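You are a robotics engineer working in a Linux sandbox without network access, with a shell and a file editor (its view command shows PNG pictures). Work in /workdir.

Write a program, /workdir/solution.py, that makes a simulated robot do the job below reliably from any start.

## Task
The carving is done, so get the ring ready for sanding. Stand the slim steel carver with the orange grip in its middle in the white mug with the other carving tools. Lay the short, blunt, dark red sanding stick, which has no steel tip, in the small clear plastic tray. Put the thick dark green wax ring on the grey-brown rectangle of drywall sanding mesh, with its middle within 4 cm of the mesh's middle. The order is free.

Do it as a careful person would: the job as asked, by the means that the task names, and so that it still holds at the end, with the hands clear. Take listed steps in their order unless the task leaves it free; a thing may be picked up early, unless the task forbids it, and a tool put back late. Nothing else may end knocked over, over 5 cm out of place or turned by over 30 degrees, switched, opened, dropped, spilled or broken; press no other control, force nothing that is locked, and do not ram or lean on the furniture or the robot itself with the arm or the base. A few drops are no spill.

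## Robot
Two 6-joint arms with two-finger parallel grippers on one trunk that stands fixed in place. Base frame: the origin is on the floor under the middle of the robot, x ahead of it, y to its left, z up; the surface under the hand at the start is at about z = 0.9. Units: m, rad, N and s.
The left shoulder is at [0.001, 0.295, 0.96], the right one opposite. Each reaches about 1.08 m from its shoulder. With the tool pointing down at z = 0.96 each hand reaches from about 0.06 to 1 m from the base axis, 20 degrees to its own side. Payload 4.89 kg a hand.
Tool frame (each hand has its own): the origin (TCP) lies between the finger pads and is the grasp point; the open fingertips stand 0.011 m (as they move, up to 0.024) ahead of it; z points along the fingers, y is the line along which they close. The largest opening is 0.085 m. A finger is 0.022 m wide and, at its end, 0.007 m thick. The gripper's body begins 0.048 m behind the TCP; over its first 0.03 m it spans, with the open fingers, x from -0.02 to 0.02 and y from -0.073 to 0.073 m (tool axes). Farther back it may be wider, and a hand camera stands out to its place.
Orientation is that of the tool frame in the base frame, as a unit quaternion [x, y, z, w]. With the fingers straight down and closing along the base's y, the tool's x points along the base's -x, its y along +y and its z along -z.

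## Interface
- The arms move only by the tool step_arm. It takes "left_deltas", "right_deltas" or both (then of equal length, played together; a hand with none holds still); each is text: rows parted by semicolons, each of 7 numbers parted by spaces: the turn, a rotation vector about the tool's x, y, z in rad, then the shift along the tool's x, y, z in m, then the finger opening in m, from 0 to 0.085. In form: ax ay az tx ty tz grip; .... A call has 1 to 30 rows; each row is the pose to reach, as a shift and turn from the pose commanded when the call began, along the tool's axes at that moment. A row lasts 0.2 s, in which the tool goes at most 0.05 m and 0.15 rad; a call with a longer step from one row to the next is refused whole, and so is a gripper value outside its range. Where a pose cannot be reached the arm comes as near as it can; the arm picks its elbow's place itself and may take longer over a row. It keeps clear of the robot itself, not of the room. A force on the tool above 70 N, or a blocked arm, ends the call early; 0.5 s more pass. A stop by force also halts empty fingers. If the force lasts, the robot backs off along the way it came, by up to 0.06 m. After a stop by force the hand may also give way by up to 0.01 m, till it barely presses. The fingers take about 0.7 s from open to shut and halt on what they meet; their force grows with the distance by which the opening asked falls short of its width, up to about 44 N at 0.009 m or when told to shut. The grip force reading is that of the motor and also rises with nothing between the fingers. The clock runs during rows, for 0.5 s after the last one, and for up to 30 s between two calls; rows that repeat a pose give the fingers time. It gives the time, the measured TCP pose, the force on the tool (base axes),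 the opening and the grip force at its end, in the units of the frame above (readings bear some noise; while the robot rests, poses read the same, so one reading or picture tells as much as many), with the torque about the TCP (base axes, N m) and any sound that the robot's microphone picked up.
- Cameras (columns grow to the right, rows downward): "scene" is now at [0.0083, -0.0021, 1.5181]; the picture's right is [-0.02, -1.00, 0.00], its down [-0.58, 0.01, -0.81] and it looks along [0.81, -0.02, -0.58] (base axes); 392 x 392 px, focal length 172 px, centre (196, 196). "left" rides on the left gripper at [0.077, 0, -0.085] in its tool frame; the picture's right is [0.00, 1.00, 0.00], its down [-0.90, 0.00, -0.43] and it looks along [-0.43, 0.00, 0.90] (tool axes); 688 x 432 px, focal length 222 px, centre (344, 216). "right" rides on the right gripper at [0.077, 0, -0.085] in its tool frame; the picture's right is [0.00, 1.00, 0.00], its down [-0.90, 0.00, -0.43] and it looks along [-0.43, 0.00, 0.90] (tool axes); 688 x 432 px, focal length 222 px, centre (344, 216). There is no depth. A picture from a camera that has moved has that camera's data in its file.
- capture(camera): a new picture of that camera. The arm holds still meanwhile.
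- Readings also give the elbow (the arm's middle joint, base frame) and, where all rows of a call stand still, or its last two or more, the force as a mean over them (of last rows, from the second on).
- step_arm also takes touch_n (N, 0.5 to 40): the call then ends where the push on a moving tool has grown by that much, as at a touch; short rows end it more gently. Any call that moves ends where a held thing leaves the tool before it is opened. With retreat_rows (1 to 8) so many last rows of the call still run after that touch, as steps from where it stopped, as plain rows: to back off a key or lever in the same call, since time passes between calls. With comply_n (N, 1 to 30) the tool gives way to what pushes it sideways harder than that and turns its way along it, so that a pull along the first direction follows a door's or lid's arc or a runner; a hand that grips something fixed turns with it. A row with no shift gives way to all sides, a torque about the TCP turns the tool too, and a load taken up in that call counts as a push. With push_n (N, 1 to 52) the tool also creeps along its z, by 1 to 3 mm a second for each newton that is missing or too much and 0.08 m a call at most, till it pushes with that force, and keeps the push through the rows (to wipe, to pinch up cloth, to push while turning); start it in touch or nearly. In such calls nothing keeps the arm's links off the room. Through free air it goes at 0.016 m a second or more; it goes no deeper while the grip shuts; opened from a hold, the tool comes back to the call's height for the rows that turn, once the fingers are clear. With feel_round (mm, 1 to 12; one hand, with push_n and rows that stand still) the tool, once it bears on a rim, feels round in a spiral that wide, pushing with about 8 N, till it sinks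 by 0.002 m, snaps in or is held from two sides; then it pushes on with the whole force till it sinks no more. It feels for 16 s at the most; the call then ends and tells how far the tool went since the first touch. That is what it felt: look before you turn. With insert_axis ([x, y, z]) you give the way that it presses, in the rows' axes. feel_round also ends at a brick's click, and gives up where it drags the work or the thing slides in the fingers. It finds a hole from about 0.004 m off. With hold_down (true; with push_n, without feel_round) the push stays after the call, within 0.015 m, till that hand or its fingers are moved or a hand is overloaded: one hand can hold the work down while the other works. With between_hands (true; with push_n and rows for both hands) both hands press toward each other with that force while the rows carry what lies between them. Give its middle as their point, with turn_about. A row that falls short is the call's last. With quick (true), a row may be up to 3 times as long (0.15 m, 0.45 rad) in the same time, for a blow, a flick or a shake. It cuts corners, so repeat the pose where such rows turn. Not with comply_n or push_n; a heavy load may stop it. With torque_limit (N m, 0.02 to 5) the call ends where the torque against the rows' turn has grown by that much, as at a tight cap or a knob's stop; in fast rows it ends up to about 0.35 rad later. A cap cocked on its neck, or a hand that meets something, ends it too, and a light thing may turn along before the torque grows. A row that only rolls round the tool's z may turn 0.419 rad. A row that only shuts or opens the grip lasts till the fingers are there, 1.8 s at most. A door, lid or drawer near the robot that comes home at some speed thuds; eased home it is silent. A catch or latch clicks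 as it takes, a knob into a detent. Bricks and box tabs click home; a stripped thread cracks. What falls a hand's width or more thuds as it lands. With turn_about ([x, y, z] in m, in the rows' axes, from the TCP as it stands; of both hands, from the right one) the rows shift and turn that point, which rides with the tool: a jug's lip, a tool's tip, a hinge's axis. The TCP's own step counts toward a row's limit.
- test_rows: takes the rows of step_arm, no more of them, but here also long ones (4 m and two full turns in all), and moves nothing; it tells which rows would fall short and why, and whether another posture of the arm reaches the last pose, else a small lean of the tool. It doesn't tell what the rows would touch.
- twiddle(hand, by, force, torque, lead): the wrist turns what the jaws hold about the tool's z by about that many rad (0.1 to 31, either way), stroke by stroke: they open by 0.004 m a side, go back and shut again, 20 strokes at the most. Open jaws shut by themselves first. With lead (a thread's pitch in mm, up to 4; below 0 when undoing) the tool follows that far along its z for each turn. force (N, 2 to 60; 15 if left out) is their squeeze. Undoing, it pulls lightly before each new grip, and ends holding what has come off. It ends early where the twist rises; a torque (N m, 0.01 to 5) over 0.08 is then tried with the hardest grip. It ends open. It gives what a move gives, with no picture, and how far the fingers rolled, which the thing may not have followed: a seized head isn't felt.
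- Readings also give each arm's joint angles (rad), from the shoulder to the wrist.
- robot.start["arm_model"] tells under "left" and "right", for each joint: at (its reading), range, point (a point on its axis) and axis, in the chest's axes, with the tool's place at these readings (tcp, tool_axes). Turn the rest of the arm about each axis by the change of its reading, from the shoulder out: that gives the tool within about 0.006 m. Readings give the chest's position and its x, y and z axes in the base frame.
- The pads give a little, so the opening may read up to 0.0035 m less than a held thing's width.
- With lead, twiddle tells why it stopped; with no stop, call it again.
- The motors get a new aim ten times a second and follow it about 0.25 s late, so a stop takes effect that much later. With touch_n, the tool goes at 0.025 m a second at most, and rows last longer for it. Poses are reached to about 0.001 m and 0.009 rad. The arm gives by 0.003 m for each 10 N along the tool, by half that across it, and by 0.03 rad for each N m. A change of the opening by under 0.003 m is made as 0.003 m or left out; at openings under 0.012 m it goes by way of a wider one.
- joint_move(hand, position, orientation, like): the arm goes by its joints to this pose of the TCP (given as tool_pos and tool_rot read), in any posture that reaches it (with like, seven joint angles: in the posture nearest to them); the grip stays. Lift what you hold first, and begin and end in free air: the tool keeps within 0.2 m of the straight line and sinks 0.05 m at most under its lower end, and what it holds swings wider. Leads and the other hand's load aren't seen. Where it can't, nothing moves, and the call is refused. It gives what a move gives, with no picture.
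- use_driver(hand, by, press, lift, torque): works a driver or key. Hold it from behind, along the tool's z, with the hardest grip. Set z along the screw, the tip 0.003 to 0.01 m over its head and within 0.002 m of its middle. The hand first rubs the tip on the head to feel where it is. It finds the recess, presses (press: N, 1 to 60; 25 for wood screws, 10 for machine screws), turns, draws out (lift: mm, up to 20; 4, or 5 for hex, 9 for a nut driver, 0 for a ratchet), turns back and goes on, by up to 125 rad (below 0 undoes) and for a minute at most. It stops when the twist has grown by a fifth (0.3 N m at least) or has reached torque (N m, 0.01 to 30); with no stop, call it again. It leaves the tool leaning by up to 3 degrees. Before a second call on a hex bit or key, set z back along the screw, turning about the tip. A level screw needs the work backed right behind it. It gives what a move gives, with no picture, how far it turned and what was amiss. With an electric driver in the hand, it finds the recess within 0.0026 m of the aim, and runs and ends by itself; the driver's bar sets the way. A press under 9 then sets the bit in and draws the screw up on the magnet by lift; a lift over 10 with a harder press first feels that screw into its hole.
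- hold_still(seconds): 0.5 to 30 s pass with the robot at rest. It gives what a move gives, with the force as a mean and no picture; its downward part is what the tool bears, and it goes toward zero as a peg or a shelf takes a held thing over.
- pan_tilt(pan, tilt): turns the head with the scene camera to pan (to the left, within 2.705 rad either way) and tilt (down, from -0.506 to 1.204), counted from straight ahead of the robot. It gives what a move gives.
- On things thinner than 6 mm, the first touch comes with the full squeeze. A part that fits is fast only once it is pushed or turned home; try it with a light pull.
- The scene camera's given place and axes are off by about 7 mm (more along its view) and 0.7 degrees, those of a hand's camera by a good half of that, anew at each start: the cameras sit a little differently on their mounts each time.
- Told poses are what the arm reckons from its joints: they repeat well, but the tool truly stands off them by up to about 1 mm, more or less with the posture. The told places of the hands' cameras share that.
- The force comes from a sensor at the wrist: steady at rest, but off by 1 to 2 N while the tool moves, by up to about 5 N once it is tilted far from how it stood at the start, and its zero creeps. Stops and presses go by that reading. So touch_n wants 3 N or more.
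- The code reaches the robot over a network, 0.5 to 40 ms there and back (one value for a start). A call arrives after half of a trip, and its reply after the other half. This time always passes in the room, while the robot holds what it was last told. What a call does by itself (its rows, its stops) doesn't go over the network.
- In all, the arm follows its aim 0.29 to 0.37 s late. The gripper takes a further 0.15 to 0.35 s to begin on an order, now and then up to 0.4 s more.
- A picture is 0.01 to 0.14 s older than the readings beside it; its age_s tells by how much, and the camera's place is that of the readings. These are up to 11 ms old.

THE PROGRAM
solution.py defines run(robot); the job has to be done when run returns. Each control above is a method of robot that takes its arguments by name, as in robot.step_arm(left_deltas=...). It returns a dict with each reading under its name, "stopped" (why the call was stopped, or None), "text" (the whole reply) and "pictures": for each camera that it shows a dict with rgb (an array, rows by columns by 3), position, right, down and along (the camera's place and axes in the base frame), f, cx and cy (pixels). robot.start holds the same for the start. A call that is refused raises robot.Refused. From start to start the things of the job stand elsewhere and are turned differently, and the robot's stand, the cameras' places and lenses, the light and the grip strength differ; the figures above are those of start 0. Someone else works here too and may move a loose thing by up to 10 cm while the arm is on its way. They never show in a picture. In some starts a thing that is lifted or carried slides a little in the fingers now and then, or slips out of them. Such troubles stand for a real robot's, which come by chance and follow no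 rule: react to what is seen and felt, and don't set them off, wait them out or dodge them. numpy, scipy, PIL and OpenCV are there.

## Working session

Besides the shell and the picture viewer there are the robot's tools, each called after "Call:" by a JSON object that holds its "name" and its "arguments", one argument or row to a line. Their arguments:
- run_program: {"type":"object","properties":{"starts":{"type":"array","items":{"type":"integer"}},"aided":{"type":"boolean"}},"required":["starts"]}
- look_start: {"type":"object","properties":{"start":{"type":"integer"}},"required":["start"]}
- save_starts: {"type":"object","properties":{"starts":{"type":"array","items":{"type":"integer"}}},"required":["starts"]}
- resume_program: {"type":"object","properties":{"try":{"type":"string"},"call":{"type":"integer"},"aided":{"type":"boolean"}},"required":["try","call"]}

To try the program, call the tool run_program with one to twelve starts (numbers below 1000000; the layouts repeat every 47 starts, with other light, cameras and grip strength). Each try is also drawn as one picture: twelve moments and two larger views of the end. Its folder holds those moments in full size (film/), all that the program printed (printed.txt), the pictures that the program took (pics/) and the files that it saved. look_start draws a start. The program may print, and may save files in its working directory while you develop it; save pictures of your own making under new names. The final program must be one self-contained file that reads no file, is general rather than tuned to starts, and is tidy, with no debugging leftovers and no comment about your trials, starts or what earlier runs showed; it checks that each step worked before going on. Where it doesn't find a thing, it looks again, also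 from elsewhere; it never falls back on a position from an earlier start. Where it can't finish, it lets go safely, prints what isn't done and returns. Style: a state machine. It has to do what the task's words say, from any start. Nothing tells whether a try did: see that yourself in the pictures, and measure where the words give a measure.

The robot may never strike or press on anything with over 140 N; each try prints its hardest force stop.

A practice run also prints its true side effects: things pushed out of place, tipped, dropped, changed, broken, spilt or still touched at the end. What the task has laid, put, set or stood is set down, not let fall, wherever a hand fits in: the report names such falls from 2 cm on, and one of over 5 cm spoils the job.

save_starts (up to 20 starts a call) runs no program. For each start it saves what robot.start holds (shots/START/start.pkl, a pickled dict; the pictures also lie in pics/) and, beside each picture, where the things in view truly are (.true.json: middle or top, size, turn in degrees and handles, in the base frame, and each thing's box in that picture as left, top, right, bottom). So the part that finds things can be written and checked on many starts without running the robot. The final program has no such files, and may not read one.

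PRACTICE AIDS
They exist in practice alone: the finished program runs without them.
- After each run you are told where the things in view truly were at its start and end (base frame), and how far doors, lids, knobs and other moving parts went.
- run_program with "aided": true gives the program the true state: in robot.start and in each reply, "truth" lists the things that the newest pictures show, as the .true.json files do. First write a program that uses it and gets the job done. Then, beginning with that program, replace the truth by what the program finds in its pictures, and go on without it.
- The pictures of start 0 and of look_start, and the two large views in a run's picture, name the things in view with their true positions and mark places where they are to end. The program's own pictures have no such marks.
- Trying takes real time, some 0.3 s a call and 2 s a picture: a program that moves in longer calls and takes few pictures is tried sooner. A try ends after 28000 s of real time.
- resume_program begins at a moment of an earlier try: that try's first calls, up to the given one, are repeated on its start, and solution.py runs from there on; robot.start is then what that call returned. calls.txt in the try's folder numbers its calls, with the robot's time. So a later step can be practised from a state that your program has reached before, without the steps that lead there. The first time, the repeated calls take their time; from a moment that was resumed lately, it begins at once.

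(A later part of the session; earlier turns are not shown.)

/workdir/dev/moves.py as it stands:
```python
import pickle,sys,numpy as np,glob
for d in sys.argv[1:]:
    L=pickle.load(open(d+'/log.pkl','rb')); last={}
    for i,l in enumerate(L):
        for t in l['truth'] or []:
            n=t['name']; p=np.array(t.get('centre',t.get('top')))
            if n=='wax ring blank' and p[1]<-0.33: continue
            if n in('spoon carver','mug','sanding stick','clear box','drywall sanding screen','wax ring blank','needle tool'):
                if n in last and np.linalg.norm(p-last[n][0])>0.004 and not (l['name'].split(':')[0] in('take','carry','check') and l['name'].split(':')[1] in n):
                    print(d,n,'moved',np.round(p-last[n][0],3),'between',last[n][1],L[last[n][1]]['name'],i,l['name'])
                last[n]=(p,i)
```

Call:
{"name": "run_program", "arguments": {
  "starts": [14,24,28,23,12,9,3,34],
  "aided": true
}}

```text
start 14: the program ran to its end; ended at 114 s after 61 calls; force stops 0; side effects: none; picture: runs/007_start14/film.png
truly, at the start (base frame, m): spoon carver middle [0.61, -0.497, 0.904], turned -162.0 degrees; mug top [0.863, -0.325, 0.906], turned -135.0 degrees; sanding stick middle [0.869, 0.048, 0.908], turned -15.0 degrees; clear box top [1.087, -0.206, 0.904], turned -133.0 degrees; wax ring blank middle [1.032, 0.37, 0.902], turned -115.0 degrees; drywall sanding screen middle [0.799, -0.162, 0.9], its own corners [[0.828, -0.063, 0.9], [0.702, -0.198, 0.9], [0.77, -0.261, 0.9], [0.896, -0.127, 0.9]], 100% lying open; flat wax file middle [0.655, -0.54, 0.906], turned -133.0 degrees
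truly, at the end (base frame, m): mug top [0.863, -0.325, 0.906], turned -135.0 degrees; sanding stick middle [1.089, -0.209, 0.912], turned -43.0 degrees; clear box top [1.087, -0.205, 0.904], turned -133.0 degrees; wax ring blank middle [1.032, 0.37, 0.902], turned -115.0 degrees; drywall sanding screen middle [0.799, -0.162, 0.9], its own corners [[0.828, -0.063, 0.9], [0.702, -0.198, 0.9], [0.77, -0.261, 0.9], [0.896, -0.127, 0.9]], 100% lying open; flat wax file middle [0.655, -0.54, 0.906], turned -133.0 degrees; wax tablet middle [0.538, -0.679, 0.906], turned -127.0 degrees; round file middle [0.688, -0.564, 0.906], turned -134.0 degrees; wax ring blank middle [0.76, -0.442, 0.904], turned -135.0 degrees; bench brush middle [0.711, -0.597, 0.909], turned -135.0 degrees; wax stock drawer middle [0.581, -0.53, 0.777], slid to 0.0 (shut 0.0, open 0.34); scale power button middle [0.443, -0.778, 0.919], slid to -0.0 (shut 0.0, open 0.002); wax ring blank middle [0.789, -0.484, 0.906], turned -135.0 degrees
truly, parts that move: thumb screw turns from 0 (shut) to 360 (open) degrees: 0 at the start, 0 to 0 on the way, 0 at the end; wax stock drawer slides from 0 (shut) to 340 (open) mm: 0 at the start, 0 to 0 on the way, 0 at the end; top stack drawer slides from 0 (shut) to 340 (open) mm: 0 at the start, 0 to 0 on the way, 0 at the end; vice screw turns from 0 (shut) to 3060 (open) degrees: 0 at the start, 0 to 0 on the way, 0 at the end; vice jaw slides from 0 (shut) to 34 (open) mm: 0 at the start, 0 to 0 on the way, 0 at the end; ball bur turns from 0 (shut) to 360 (open) degrees: 0 at the start, 0 to 0 on the way, 0 at the end; ball bur turns from 0 (shut) to 360 (open) degrees: 0 at the start, 0 to 0 on the way, 0 at the end; pencil drawer slides from 0 (shut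) to 280 (open) mm: 0 at the start, 0 to 0 on the way, 0 at the end
prepare: there is no free route
prepare: there is no free route
prepare: there is no free route
prepare: there is no free route
prepare: there is no free route
prepare: there is no free route
NOT done: put the green wax ring on the sanding mesh

start 24: the program ran to its end; ended at 195 s after 100 calls; force stops 0; side effects: none; picture: runs/007_start24/film.png
truly, at the start (base frame, m): spoon carver middle [0.583, -0.149, 0.904], turned -140.0 degrees; mug top [0.827, -0.29, 0.906], turned -135.0 degrees; sanding stick middle [0.89, 0.002, 0.908], turned 2.0 degrees; clear box top [1.088, -0.2, 0.904], turned -27.0 degrees; wax ring blank middle [0.997, 0.405, 0.902], turned -115.0 degrees; drywall sanding screen middle [0.764, -0.127, 0.9], its own corners [[0.792, -0.028, 0.9], [0.667, -0.163, 0.9], [0.735, -0.226, 0.9], [0.86, -0.092, 0.9]], 100% lying open; flat wax file middle [0.62, -0.505, 0.906], turned -133.0 degrees; wax ring blank middle [0.725, -0.406, 0.904], turned -135.0 degrees; round file middle [0.652, -0.528, 0.906], turned -134.0 degrees; wax carver middle [0.818, -0.306, 0.972], turned -121.0 degrees
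truly, at the end (base frame, m): spoon carver middle [0.815, -0.263, 0.98], turned 146.0 degrees; mug top [0.827, -0.29, 0.906], turned -135.0 degrees; clear box top [1.089, -0.2, 0.904], turned -27.0 degrees; wax ring blank middle [0.764, -0.127, 0.907], turned -160.0 degrees; drywall sanding screen middle [0.763, -0.128, 0.9], its own corners [[0.792, -0.029, 0.9], [0.667, -0.164, 0.9], [0.735, -0.227, 0.9], [0.86, -0.092, 0.9]], 100% lying open; flat wax file middle [0.62, -0.505, 0.906], turned -133.0 degrees; wax tablet middle [0.502, -0.643, 0.906], turned -127.0 degrees; round file middle [0.652, -0.528, 0.906], turned -134.0 degrees; bench brush middle [0.675, -0.562, 0.909], turned -135.0 degrees; wax ring blank middle [0.725, -0.406, 0.904], turned -135.0 degrees; wax stock drawer middle [0.546, -0.494, 0.777], slid to 0.0 (shut 0.0, open 0.34); scale power button middle [0.407, -0.742, 0.919], slid to -0.0 (shut 0.0, open 0.002); wax ring blank middle [0.753, -0.449, 0.906], turned -135.0 degrees; wax pen middle [0.691, -0.652, 0.92], turned -135.0 degrees; polish tin middle [0.516, -0.757, 0.908], turned -135.0 degrees; wax pen rest middle [0.68, -0.663, 0.911], turned -135.0 degrees
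truly, parts that move: thumb screw turns from 0 (shut) to 360 (open) degrees: 0 at the start, 0 to 0 on the way, 0 at the end; wax stock drawer slides from 0 (shut) to 340 (open) mm: 0 at the start, 0 to 0 on the way, 0 at the end; scale power button slides from 0 (shut) to 2 (open) mm: -0 at the start, -0 to -0 on the way, -0 at the end; top stack drawer slides from 0 (shut) to 340 (open) mm: 0 at the start, 0 to 0 on the way, 0 at the end; vice screw turns from 0 (shut) to 3060 (open) degrees: 0 at the start, 0 to 0 on the way, 0 at the end; vice jaw slides from 0 (shut) to 34 (open) mm: 0 at the start, 0 to 0 on the way, 0 at the end; ball bur turns from 0 (shut) to 360 (open) degrees: 0 at the start, 0 to 0 on the way, 0 at the end; pencil drawer slides from 0 (shut) to 280 (open) mm: 0 at the start, 0 to 0 on the way, 0 at the end
take: the ring is not in the fingers
take: the ring is not in the fingers

start 28: the program ran to its end; ended at 212 s after 115 calls; force stops 0; side effects: none; picture: runs/007_start28/film.png
truly, at the start (base frame, m): spoon carver middle [0.445, -0.354, 0.904], turned -117.0 degrees; mug top [0.827, -0.29, 0.906], turned -135.0 degrees; sanding stick middle [0.718, -0.078, 0.908], turned 117.0 degrees; clear box top [1.068, -0.151, 0.904], turned -88.0 degrees; wax ring blank middle [0.997, 0.405, 0.902], turned -115.0 degrees; drywall sanding screen middle [0.764, -0.127, 0.9], its own corners [[0.792, -0.028, 0.9], [0.667, -0.163, 0.9], [0.735, -0.226, 0.9], [0.86, -0.092, 0.9]], 100% lying open; flat wax file middle [0.62, -0.505, 0.906], turned -133.0 degrees; wax ring blank middle [0.725, -0.406, 0.904], turned -135.0 degrees; round file middle [0.652, -0.528, 0.906], turned -134.0 degrees
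truly, at the end (base frame, m): spoon carver middle [0.821, -0.261, 0.981], turned 146.0 degrees; mug top [0.828, -0.29, 0.906], turned -137.0 degrees; sanding stick middle [1.083, -0.151, 0.912], turned 4.0 degrees; clear box top [1.067, -0.151, 0.904], turned -88.0 degrees; wax ring blank middle [1.093, 0.376, 0.903], turned 122.0 degrees; drywall sanding screen middle [0.763, -0.123, 0.9], its own corners [[0.79, -0.023, 0.9], [0.667, -0.16, 0.9], [0.736, -0.222, 0.9], [0.859, -0.085, 0.9]], 100% lying open; flat wax file middle [0.62, -0.505, 0.906], turned -133.0 degrees; wax tablet middle [0.502, -0.643, 0.906], turned -127.0 degrees; round file middle [0.652, -0.528, 0.906], turned -134.0 degrees; bench brush middle [0.675, -0.562, 0.909], turned -135.0 degrees; wax ring blank middle [0.725, -0.406, 0.904], turned -135.0 degrees; wax stock drawer middle [0.546, -0.494, 0.777], slid to 0.0 (shut 0.0, open 0.34); scale power button middle [0.407, -0.742, 0.919], slid to -0.0 (shut 0.0, open 0.002); wax ring blank middle [0.753, -0.449, 0.906], turned -135.0 degrees; wax pen middle [0.691, -0.652, 0.92], turned -135.0 degrees; polish tin middle [0.516, -0.757, 0.908], turned -135.0 degrees
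truly, parts that move: thumb screw turns from 0 (shut) to 360 (open) degrees: 0 at the start, 0 to 0 on the way, 0 at the end; wax stock drawer slides from 0 (shut) to 340 (open) mm: 0 at the start, 0 to 0 on the way, 0 at the end; scale power button slides from 0 (shut) to 2 (open) mm: -0 at the start, -0 to -0 on the way, -0 at the end; top stack drawer slides from 0 (shut) to 340 (open) mm: 0 at the start, 0 to 0 on the way, 0 at the end; vice screw turns from 0 (shut) to 3060 (open) degrees: 0 at the start, 0 to 0 on the way, 0 at the end; vice jaw slides from 0 (shut) to 34 (open) mm: 0 at the start, 0 to 0 on the way, 0 at the end; ball bur turns from 0 (shut) to 360 (open) degrees: 0 at the start, 0 to 0 on the way, 0 at the end; pencil drawer slides from 0 (shut) to 280 (open) mm: 0 at the start, 0 to 0 on the way, 0 at the end
take: the ring is not in the fingers
take: the ring is not in the fingers
take: the ring is not in the fingers
take: the ring is not in the fingers
take: the ring is not in the fingers
approach: there is no safe way to take the ring
NOT done: put the green wax ring on the sanding mesh

start 23: the program ran to its end; ended at 205 s after 122 calls; force stops 0; side effects: none; picture: runs/007_start23/film.png
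truly, at the start (base frame, m): spoon carver middle [0.598, -0.292, 0.904], turned -8.0 degrees; mug top [0.827, -0.361, 0.906], turned -135.0 degrees; sanding stick middle [0.867, -0.013, 0.908], turned 180.0 degrees; clear box top [1.066, -0.214, 0.904], turned -75.0 degrees; wax ring blank middle [0.997, 0.335, 0.902], turned -115.0 degrees; drywall sanding screen middle [0.764, -0.198, 0.9], its own corners [[0.792, -0.099, 0.9], [0.667, -0.234, 0.9], [0.735, -0.297, 0.9], [0.86, -0.162, 0.9]], 100% lying open; flat wax file middle [0.62, -0.575, 0.906], turned -133.0 degrees; wax ring blank middle [0.725, -0.477, 0.904], turned -135.0 degrees; wax carver middle [0.818, -0.376, 0.972], turned -121.0 degrees; wax carver middle [0.812, -0.354, 0.972], turned -116.0 degrees; wax carver middle [0.842, -0.367, 0.972], turned -115.0 degrees; wax carver middle [0.837, -0.347, 0.973], turned -117.0 degrees; tool mug middle [0.814, -0.374, 0.948], turned -135.0 degrees; round file middle [0.652, -0.599, 0.906], turned -134.0 degrees; wax ring blank middle [0.753, -0.52, 0.906], turned -135.0 degrees
truly, at the end (base frame, m): mug top [0.827, -0.36, 0.906], turned -134.0 degrees; clear box top [1.066, -0.214, 0.904], turned -75.0 degrees; wax ring blank middle [1.05, 0.316, 0.909], turned -117.0 degrees; drywall sanding screen middle [0.764, -0.198, 0.9], its own corners [[0.792, -0.099, 0.9], [0.667, -0.234, 0.9], [0.735, -0.297, 0.9], [0.86, -0.162, 0.9]], 100% lying open; flat wax file middle [0.62, -0.575, 0.906], turned -133.0 degrees; round file middle [0.652, -0.599, 0.906], turned -134.0 degrees; wax ring blank middle [0.725, -0.477, 0.904], turned -135.0 degrees; wax tablet middle [0.502, -0.714, 0.906], turned -127.0 degrees; bench brush middle [0.675, -0.633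, 0.909], turned -135.0 degrees; wax stock drawer middle [0.546, -0.565, 0.777], slid to 0.0 (shut 0.0, open 0.34); wax ring blank middle [0.753, -0.52, 0.906], turned -135.0 degrees
truly, parts that move: thumb screw turns from 0 (shut) to 360 (open) degrees: 0 at the start, 0 to 0 on the way, 0 at the end; wax stock drawer slides from 0 (shut) to 340 (open) mm: 0 at the start, 0 to 0 on the way, 0 at the end; top stack drawer slides from 0 (shut) to 340 (open) mm: 0 at the start, 0 to 0 on the way, 0 at the end; vice screw turns from 0 (shut) to 3060 (open) degrees: 0 at the start, 0 to 0 on the way, 0 at the end; pencil drawer slides from 0 (shut) to 280 (open) mm: 0 at the start, 0 to 0 on the way, 0 at the end; vice jaw slides from 0 (shut) to 34 (open) mm: 0 at the start, 0 to 0 on the way, 0 at the end; ball bur turns from 0 (shut) to 360 (open) degrees: 0 at the start, 0 to 0 on the way, 0 at the end; small right drawer slides from 0 (shut) to 220 (open) mm: 0 at the start, 0 to 0 on the way, 0 at the end
take: the ring is not in the fingers
take: the ring is not in the fingers
take: the ring is not in the fingers
take: the ring is not in the fingers
take: the ring is not in the fingers
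take: the ring is not in the fingers
NOT done: put the green wax ring on the sanding mesh

start 12: the program ran to its end; ended at 127 s after 74 calls; force stops 0; side effects: none; picture: runs/007_start12/film.png
truly, at the start (base frame, m): spoon carver middle [0.424, -0.36, 0.904], turned -12.0 degrees; mug top [0.792, -0.325, 0.906], turned -135.0 degrees; sanding stick middle [0.809, 0.009, 0.908], turned 35.0 degrees; clear box top [0.935, -0.392, 0.904], turned -42.0 degrees; wax ring blank middle [0.961, 0.37, 0.902], turned -115.0 degrees; drywall sanding screen middle [0.728, -0.162, 0.9], its own corners [[0.757, -0.063, 0.9], [0.632, -0.198, 0.9], [0.7, -0.261, 0.9], [0.825, -0.127, 0.9]], 100% lying open
truly, at the end (base frame, m): spoon carver middle [0.78, -0.311, 0.969], turned 180.0 degrees; mug top [0.792, -0.324, 0.906], turned -135.0 degrees; sanding stick middle [0.935, -0.392, 0.912], turned 48.0 degrees; clear box top [0.935, -0.392, 0.904], turned -42.0 degrees; wax ring blank middle [0.728, -0.161, 0.907], turned -148.0 degrees; drywall sanding screen middle [0.731, -0.162, 0.9], its own corners [[0.759, -0.063, 0.9], [0.634, -0.198, 0.9], [0.702, -0.261, 0.9], [0.827, -0.126, 0.9]], 100% lying open; flat wax file middle [0.584, -0.54, 0.906], turned -133.0 degrees; round file middle [0.617, -0.564, 0.906], turned -134.0 degrees; wax ring blank middle [0.69, -0.442, 0.904], turned -135.0 degrees; wax tablet middle [0.467, -0.679, 0.906], turned -127.0 degrees; bench brush middle [0.64, -0.597, 0.909], turned -135.0 degrees; wax ring blank middle [0.718, -0.484, 0.906], turned -135.0 degrees; wax stock drawer middle [0.511, -0.53, 0.777], slid to 0.0 (shut 0.0, open 0.34); wax carver middle [0.783, -0.341, 0.972], turned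 -107.0 degrees; wax carver middle [0.778, -0.319, 0.972], turned -115.0 degrees; tool mug middle [0.779, -0.337, 0.948], turned -135.0 degrees
truly, parts that move: thumb screw turns from 0 (shut) to 360 (open) degrees: 0 at the start, 0 to 0 on the way, 0 at the end; wax stock drawer slides from 0 (shut) to 340 (open) mm: 0 at the start, 0 to 0 on the way, 0 at the end; top stack drawer slides from 0 (shut) to 340 (open) mm: 0 at the start, 0 to 0 on the way, 0 at the end; vice screw turns from 0 (shut) to 3060 (open) degrees: 0 at the start, 0 to 0 on the way, 0 at the end; vice jaw slides from 0 (shut) to 34 (open) mm: 0 at the start, 0 to 0 on the way, 0 at the end; pencil drawer slides from 0 (shut) to 280 (open) mm: 0 at the start, 0 to 0 on the way, 0 at the end; ball bur turns from 0 (shut) to 360 (open) degrees: 0 at the start, 0 to 0 on the way, 0 at the end; small right drawer slides from 0 (shut) to 220 (open) mm: 0 at the start, 0 to 0 on the way, 0 at the end

start 9: the program ran to its end; ended at 134 s after 74 calls; force stops 0; side effects: none; picture: runs/007_start9/film.png
truly, at the start (base frame, m): spoon carver middle [0.533, -0.355, 0.904], turned -88.0 degrees; mug top [0.792, -0.325, 0.906], turned -135.0 degrees; sanding stick middle [0.979, -0.102, 0.908], turned 56.0 degrees; clear box top [0.849, -0.217, 0.904], turned -66.0 degrees; wax ring blank middle [0.961, 0.37, 0.902], turned -115.0 degrees; drywall sanding screen middle [0.728, -0.162, 0.9], its own corners [[0.757, -0.063, 0.9], [0.632, -0.198, 0.9], [0.7, -0.261, 0.9], [0.825, -0.127, 0.9]], 100% lying open; wax carver middle [0.782, -0.341, 0.972], turned -121.0 degrees; wax carver middle [0.777, -0.319, 0.972], turned -116.0 degrees; wax ring blank middle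 [0.69, -0.442, 0.904], turned -135.0 degrees; flat wax file middle [0.584, -0.54, 0.906], turned -133.0 degrees; wax carver middle [0.806, -0.331, 0.972], turned -115.0 degrees; wax carver middle [0.802, -0.311, 0.973], turned -117.0 degrees; tool mug middle [0.779, -0.338, 0.948], turned -135.0 degrees; round file middle [0.617, -0.564, 0.906], turned -134.0 degrees; wax ring blank middle [0.718, -0.484, 0.906], turned -135.0 degrees
truly, at the end (base frame, m): spoon carver middle [0.777, -0.312, 0.969], turned -165.0 degrees; mug top [0.792, -0.324, 0.906], turned -135.0 degrees; sanding stick middle [0.849, -0.216, 0.912], turned 24.0 degrees; clear box top [0.849, -0.217, 0.904], turned -66.0 degrees; wax ring blank middle [0.728, -0.162, 0.907], turned -148.0 degrees; drywall sanding screen middle [0.725, -0.159, 0.9], its own corners [[0.755, -0.06, 0.9], [0.628, -0.194, 0.9], [0.696, -0.257, 0.9], [0.822, -0.123, 0.9]], 100% lying open; flat wax file middle [0.584, -0.54, 0.906], turned -133.0 degrees; round file middle [0.617, -0.564, 0.906], turned -134.0 degrees; wax ring blank middle [0.69, -0.442, 0.904], turned -135.0 degrees; wax tablet middle [0.467, -0.679, 0.906], turned -127.0 degrees; bench brush middle [0.64, -0.597, 0.909], turned -135.0 degrees; wax ring blank middle [0.718, -0.484, 0.906], turned -135.0 degrees; wax stock drawer middle [0.511, -0.53, 0.777], slid to 0.0 (shut 0.0, open 0.34); wax carver middle [0.782, -0.341, 0.972], turned -122.0 degrees; wax carver middle [0.779, -0.322, 0.971], turned -111.0 degrees; tool mug middle [0.779, -0.337, 0.948], turned -135.0 degrees
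truly, parts that move: thumb screw turns from 0 (shut) to 360 (open) degrees: 0 at the start, 0 to 0 on the way, 0 at the end; wax stock drawer slides from 0 (shut) to 340 (open) mm: 0 at the start, 0 to 0 on the way, 0 at the end; top stack drawer slides from 0 (shut) to 340 (open) mm: 0 at the start, 0 to 0 on the way, 0 at the end; vice screw turns from 0 (shut) to 3060 (open) degrees: 0 at the start, 0 to 0 on the way, 0 at the end; vice jaw slides from 0 (shut) to 34 (open) mm: 0 at the start, 0 to 0 on the way, 0 at the end; ball bur turns from 0 (shut) to 360 (open) degrees: 0 at the start, 0 to 0 on the way, 0 at the end; pencil drawer slides from 0 (shut) to 280 (open) mm: 0 at the start, 0 to 0 on the way, 0 at the end; tweezer leg turns from 0 (shut) to 5 (open) degrees: -0 at the start, -0 to -0 on the way, -0 at the end

start 3: the program ran to its end; ended at 186 s after 116 calls; force stops 0; side effects: sanding screen was pushed out of place; picture: runs/007_start3/film.png
truly, at the start (base frame, m): spoon carver middle [0.3, -0.474, 0.904], turned -56.0 degrees; mug top [0.721, -0.325, 0.906], turned -135.0 degrees; sanding stick middle [0.848, -0.047, 0.908], turned -115.0 degrees; clear box top [0.996, -0.196, 0.904], turned 179.0 degrees; wax ring blank middle [0.891, 0.37, 0.902], turned -115.0 degrees; drywall sanding screen middle [0.658, -0.163, 0.9], its own corners [[0.686, -0.063, 0.9], [0.561, -0.198, 0.9], [0.629, -0.262, 0.9], [0.754, -0.127, 0.9]], 100% lying open; flat wax file middle [0.514, -0.54, 0.906], turned -133.0 degrees; wax ring blank middle [0.619, -0.442, 0.904], turned -135.0 degrees; round file middle [0.546, -0.564, 0.906], turned -134.0 degrees; wax carver middle [0.712, -0.341, 0.972], turned -121.0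 degrees; wax carver middle [0.706, -0.319, 0.972], turned -116.0 degrees; wax carver middle [0.736, -0.332, 0.972], turned -115.0 degrees; wax ring blank middle [0.647, -0.484, 0.906], turned -135.0 degrees; wax carver middle [0.731, -0.311, 0.973], turned -117.0 degrees; tool mug middle [0.708, -0.338, 0.948], turned -135.0 degrees; bench brush middle [0.569, -0.597, 0.909], turned -135.0 degrees
truly, at the end (base frame, m): spoon carver middle [0.722, -0.32, 0.976], turned -95.0 degrees; mug top [0.721, -0.325, 0.906], turned -135.0 degrees; sanding stick middle [0.996, -0.196, 0.912], turned -91.0 degrees; clear box top [0.996, -0.196, 0.904], turned 179.0 degrees; wax ring blank middle [0.74, -0.203, 0.907], turned -176.0 degrees; drywall sanding screen middle [0.74, -0.204, 0.9], its own corners [[0.78, -0.109, 0.9], [0.64, -0.228, 0.9], [0.701, -0.299, 0.9], [0.84, -0.179, 0.9]], 100% lying open; flat wax file middle [0.514, -0.54, 0.906], turned -133.0 degrees; round file middle [0.546, -0.564, 0.906], turned -134.0 degrees; wax ring blank middle [0.619, -0.442, 0.904], turned -135.0 degrees; wax ring blank middle [0.647, -0.484, 0.906], turned -135.0 degrees; bench brush middle [0.569, -0.597, 0.909], turned -135.0 degrees; wax carver middle [0.711, -0.341, 0.972], turned -121.0 degrees; wax carver middle [0.706, -0.319, 0.972], turned -116.0 degrees; wax carver middle [0.736, -0.332, 0.972], turned -115.0 degrees; tool mug middle [0.708, -0.338, 0.948], turned -135.0 degrees; wax tablet middle [0.396, -0.679, 0.906], turned -127.0 degrees
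truly, parts that move: thumb screw turns from 0 (shut) to 360 (open) degrees: 0 at the start, 0 to 0 on the way, 0 at the end; vice screw turns from 0 (shut) to 3060 (open) degrees: 0 at the start, 0 to 0 on the way, 0 at the end; top stack drawer slides from 0 (shut) to 340 (open) mm: 0 at the start, 0 to 0 on the way, 0 at the end; vice jaw slides from 0 (shut) to 34 (open) mm: 0 at the start, 0 to 0 on the way, 0 at the end; ball bur turns from 0 (shut) to 360 (open) degrees: 0 at the start, 0 to 0 on the way, 0 at the end; pencil drawer slides from 0 (shut) to 280 (open) mm: 0 at the start, 0 to 0 on the way, 0 at the end; small right drawer slides from 0 (shut) to 220 (open) mm: 0 at the start, 0 to 0 on the way, 0 at the end; wax stock drawer slides from 0 (shut) to 340 (open) mm: 0 at the start, 0 to 0 on the way, 0 at the end
check: the ring is not in its place
check: the ring is not in its place

start 34: the program ran to its end; ended at 142 s after 74 calls; force stops 0; side effects: none; picture: runs/007_start34/film.png
truly, at the start (base frame, m): spoon carver middle [0.489, -0.298, 0.904], turned -105.0 degrees; mug top [0.792, -0.325, 0.906], turned -135.0 degrees; sanding stick middle [0.834, -0.219, 0.908], turned 136.0 degrees; clear box top [1.018, -0.229, 0.904], turned 137.0 degrees; wax ring blank middle [0.962, 0.37, 0.902], turned -115.0 degrees; drywall sanding screen middle [0.728, -0.163, 0.9], its own corners [[0.757, -0.064, 0.9], [0.632, -0.198, 0.9], [0.7, -0.262, 0.9], [0.825, -0.127, 0.9]], 100% lying open; flat wax file middle [0.584, -0.54, 0.906], turned -133.0 degrees; wax ring blank middle [0.689, -0.442, 0.904], turned -135.0 degrees; round file middle [0.617, -0.564, 0.906], turned -134.0 degrees; wax carver middle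 [0.782, -0.341, 0.972], turned -121.0 degrees; wax ring blank middle [0.718, -0.484, 0.906], turned -135.0 degrees; wax carver middle [0.806, -0.332, 0.972], turned -115.0 degrees; wax carver middle [0.802, -0.311, 0.973], turned -117.0 degrees; tool mug middle [0.779, -0.338, 0.948], turned -135.0 degrees; bench brush middle [0.64, -0.598, 0.909], turned -135.0 degrees
truly, at the end (base frame, m): spoon carver middle [0.777, -0.313, 0.969], turned -168.0 degrees; mug top [0.792, -0.324, 0.906], turned -135.0 degrees; sanding stick middle [1.017, -0.229, 0.912], turned -146.0 degrees; clear box top [1.013, -0.231, 0.904], turned 137.0 degrees; wax ring blank middle [0.728, -0.163, 0.907], turned -148.0 degrees; drywall sanding screen middle [0.726, -0.16, 0.9], its own corners [[0.753, -0.06, 0.9], [0.63, -0.197, 0.9], [0.699, -0.259, 0.9], [0.822, -0.122, 0.9]], 100% lying open; flat wax file middle [0.584, -0.54, 0.906], turned -133.0 degrees; round file middle [0.617, -0.564, 0.906], turned -134.0 degrees; wax ring blank middle [0.689, -0.442, 0.904], turned -135.0 degrees; wax tablet middle [0.467, -0.679, 0.906], turned -127.0 degrees; bench brush middle [0.64, -0.598, 0.909], turned -135.0 degrees; wax ring blank middle [0.718, -0.484, 0.906], turned -135.0 degrees; wax stock drawer middle [0.511, -0.53, 0.777], slid to 0.0 (shut 0.0, open 0.34); wax carver middle [0.783, -0.341, 0.972], turned -122.0 degrees; wax carver middle [0.778, -0.322, 0.971], turned -105.0 degrees; tool mug middle [0.779, -0.337, 0.948], turned -135.0 degrees
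truly, parts that move: thumb screw turns from 0 (shut) to 360 (open) degrees: 0 at the start, 0 to 0 on the way, 0 at the end; wax stock drawer slides from 0 (shut) to 340 (open) mm: 0 at the start, 0 to 0 on the way, 0 at the end; top stack drawer slides from 0 (shut) to 340 (open) mm: 0 at the start, 0 to 0 on the way, 0 at the end; vice screw turns from 0 (shut) to 3060 (open) degrees: 0 at the start, 0 to 0 on the way, 0 at the end; vice jaw slides from 0 (shut) to 34 (open) mm: 0 at the start, 0 to 0 on the way, 0 at the end; ball bur turns from 0 (shut) to 360 (open) degrees: 0 at the start, 0 to 0 on the way, 0 at the end; ball bur turns from 0 (shut) to 360 (open) degrees: 0 at the start, 0 to 0 on the way, 0 at the end; catch tray slides from 0 (shut) to 310 (open) mm: 270 at the start, 270 to 270 on the way, 270 at the end
```

```bash
cd /workdir; python3 dev/moves.py runs/007_start* | cut -c6-; grep -h -B1 "set_down:[sc]" runs/007_start{14,24,28,23}/log.txt | grep -v "^--" | cut -c1-130;  grep -A12 "prepare:ring" runs/007_start24/log.txt | head -24; grep -h "sound\|hear" runs/007*/log.txt
```

```text
007_start23 wax ring blank moved [ 0.038 -0.004  0.   ] between 18 approach:ring 19 prepare:ring
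007_start23 needle tool moved [ 0.014 -0.003  0.   ] between 18 approach:ring 19 prepare:ring
007_start23 wax ring blank moved [ 0.013 -0.014  0.007] between 21 approach:ring 22 prepare:ring
007_start23 needle tool moved [-0.001 -0.008  0.   ] between 21 approach:ring 22 prepare:ring
007_start23 wax ring blank moved [ 0.003 -0.004 -0.001] between 27 approach:ring 28 prepare:ring
007_start23 sanding stick moved [ 0.049  0.685 -0.243] between 28 prepare:ring 28 prepare:ring
007_start23 sanding stick moved [-0.049 -0.685  0.243] between 28 prepare:ring 29 prepare:ring
007_start23 needle tool moved [ 0.005 -0.008  0.   ] between 30 approach:ring 31 prepare:ring
007_start23 sanding stick moved [ 0.049  0.685 -0.243] between 31 prepare:ring 31 prepare:ring
007_start23 sanding stick moved [-0.049 -0.685  0.243] between 31 prepare:ring 32 prepare:ring
007_start24 wax ring blank moved [0.025 0.003 0.   ] between 18 approach:ring 19 prepare:ring
007_start24 wax ring blank moved [ 0.015 -0.007  0.001] between 21 approach:ring 22 prepare:ring
007_start28 drywall sanding screen moved [-0.001  0.004  0.   ] between 7 approach:sanding stick 8 take:sanding stick
007_start28 wax ring blank moved [0.035 0.002 0.   ] between 18 approach:ring 19 prepare:ring
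007_start28 needle tool moved [0.013 0.001 0.   ] between 18 approach:ring 19 prepare:ring
007_start28 wax ring blank moved [ 0.017 -0.008  0.   ] between 21 approach:ring 22 prepare:ring
007_start28 needle tool moved [ 0.    -0.005  0.   ] between 21 approach:ring 22 prepare:ring
007_start28 wax ring blank moved [ 0.017 -0.014  0.   ] between 24 approach:ring 25 prepare:ring
007_start28 needle tool moved [ 0.    -0.004  0.   ] between 24 approach:ring 25 prepare:ring
007_start28 wax ring blank moved [ 0.014 -0.012  0.   ] between 27 approach:ring 28 prepare:ring
007_start28 wax ring blank moved [0.013 0.003 0.001] between 30 approach:ring 31 prepare:ring
007_start3 drywall sanding screen moved [ 0.027 -0.019  0.   ] between 20 carry:ring 21 check:ring
007_start3 drywall sanding screen moved [ 0.043 -0.02   0.   ] between 26 carry:ring 27 check:ring
007_start3 drywall sanding screen moved [ 0.012 -0.002  0.   ] between 30 approach:ring 31 take:ring
007_start34 clear box moved [-0.005 -0.002  0.   ] between 9 carry:sanding stick 10 check:sanding stick
007_start34 sanding stick moved [ 0.079  0.739 -0.243] between 19 take:ring 19 take:ring
007_start34 sanding stick moved [-0.079 -0.739  0.243] between 19 take:ring 20 carry:ring
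007_start9 drywall sanding screen moved [-0.003  0.003  0.   ] between 20 carry:ring 21 check:ring
   feel True short [0.0002 0.0001 0.0054] tip 0.9111 roll 18 q [0.34 2.26] 
[53s cpu0.0 pic10] set_down:sanding stick p=[ 1.04  -0.234  0.975] z=[ 0.5   0.17 -0.85] gap=0.0228
   feel False short [-0.0001 -0.0001 -0.0005] tip 0.9908 roll -4 q [ 0.96 -1.97] 
[94s cpu0.0 pic15] set_down:carver p=[ 0.857 -0.351  1.043] z=[ 0.04  0.74 -0.67] gap=0.0184
   feel True short [0.0005 0.0007 0.0049] tip 0.9234 roll -17 q [ 0.29 -2.62] 
[58s cpu0.0 pic10] set_down:sanding stick p=[ 1.033 -0.202  0.986] z=[ 0.53  0.08 -0.84] gap=0.0228
   feel False short [0.0004 0.0002 0.0003] tip 0.9917 roll -4 q [ 1.13 -1.89] 
[106s cpu0.0 pic15] set_down:carver p=[ 0.822 -0.314  1.046] z=[ 0.04  0.7  -0.72] gap=0.0180
   feel False short [-0.     -0.0002  0.0044] tip 0.9172 roll 35 q [0.31 1.47] 
[49s cpu0.0 pic10] set_down:sanding stick p=[ 1.035 -0.179  0.974] z=[ 0.57  0.05 -0.82] gap=0.0229
   feel False short [ 0.0008  0.0004 -0.0001] tip 0.9907 roll -4 q [ 1.14 -1.92] 
[93s cpu0.0 pic15] set_down:carver p=[ 0.822 -0.316  1.043] z=[ 0.05  0.74 -0.67] gap=0.0185
   feel True short [ 0.0004 -0.0002  0.006 ] tip 0.9181 roll -34 q [ 0.42 -1.95] 
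[43s cpu0.0 pic10] set_down:sanding stick p=[ 1.041 -0.249  0.979] z=[ 0.54  0.17 -0.82] gap=0.0227
   feel True short [ 0.0004 -0.0005  0.0016] tip 0.9907 roll 0 q [ 1.89 -0.24] 
[81s cpu0.0 pic15] set_down:carver p=[ 0.771 -0.355  1.033] z=[ 0.84  0.22 -0.5 ] gap=0.0180
[127s cpu0.7 pic18] prepare:ring p=[0.978 0.401 0.981] z=[ 0.24  0.05 -0.97] gap=0.0850
[132s cpu0.1 pic19] approach:ring p=[0.993 0.405 0.98 ] z=[ 0.21 -0.   -0.98] gap=0.0503
   feel False short [ 0.0003 -0.0001  0.0005] tip 0.8979 roll 12 q [ 0.46 -1.71] 
[138s cpu0.0 pic19] take:ring p=[0.993 0.405 0.926] z=[ 0.21 -0.   -0.98] gap=0.0000
take: the ring is not in the fingers
    heard: thud
[141s cpu0.0 pic19] recover:ring p=[0.985 0.405 0.966] z=[ 0.21 -0.   -0.98] gap=0.0109
[147s cpu0.1 pic21] prepare:ring p=[0.981 0.401 0.987] z=[ 0.25  0.05 -0.97] gap=0.0850
[148s cpu0.1 pic22] approach:ring p=[1.016 0.409 0.982] z=[ 0.29 -0.04 -0.96] gap=0.0503
   feel False short [ 0.0004 -0.0004 -0.0004] tip 0.8966 roll -15 q [0.41 0.79] 
[154s cpu0.0 pic22] take:ring p=[1.017 0.408 0.927] z=[ 0.29 -0.05 -0.96] gap=0.0000
take: the ring is not in the fingers
[157s cpu0.0 pic22] recover:ring p=[1.005 0.41  0.966] z=[ 0.29 -0.05 -0.96] gap=0.0109
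[160s cpu0.1 pic24] prepare:ring p=[0.999 0.406 0.984] z=[ 0.34 -0.01 -0.94] gap=0.0850
[167s cpu0.1 pic25] approach:ring p=[1.026 0.401 0.981] z=[ 0.34  0.01 -0.94] gap=0.0500
   feel False short [-0.0002 -0.0002 -0.0001] tip 0.8963 roll 12 q [ 0.4  -2.58] 
[176s cpu0.0 pic26] take:ring p=[1.03  0.401 0.961] z=[ 0.34  0.01 -0.94] gap=0.0275
[180s cpu0.0 pic27] carry:ring p=[ 0.76  -0.128  0.97 ] z=[ 0.28  0.04 -0.96] gap=0.0275
   feel True short [ 0.0006 -0.      0.0054] tip 0.9059 roll 0 q [ 0.77 -2.48] 
[187s cpu0.0 pic27] set_down:ring p=[ 0.747 -0.129  0.97 ] z=[ 0.27  0.03 -0.96] gap=0.0381
[189s cpu0.0 pic28] check:ring p=[ 0.678 -0.126  1.065] z=[ 0.13 -0.06 -0.99] gap=0.0847
[189s cpu0.0 pic28] review:ring p=[ 0.678 -0.126  1.065] z=[ 0.13 -0.06 -0.99] gap=0.0847
done: lay the sanding stick in the clear tray
done: stand the orange carver in the mug
    heard: thud
```

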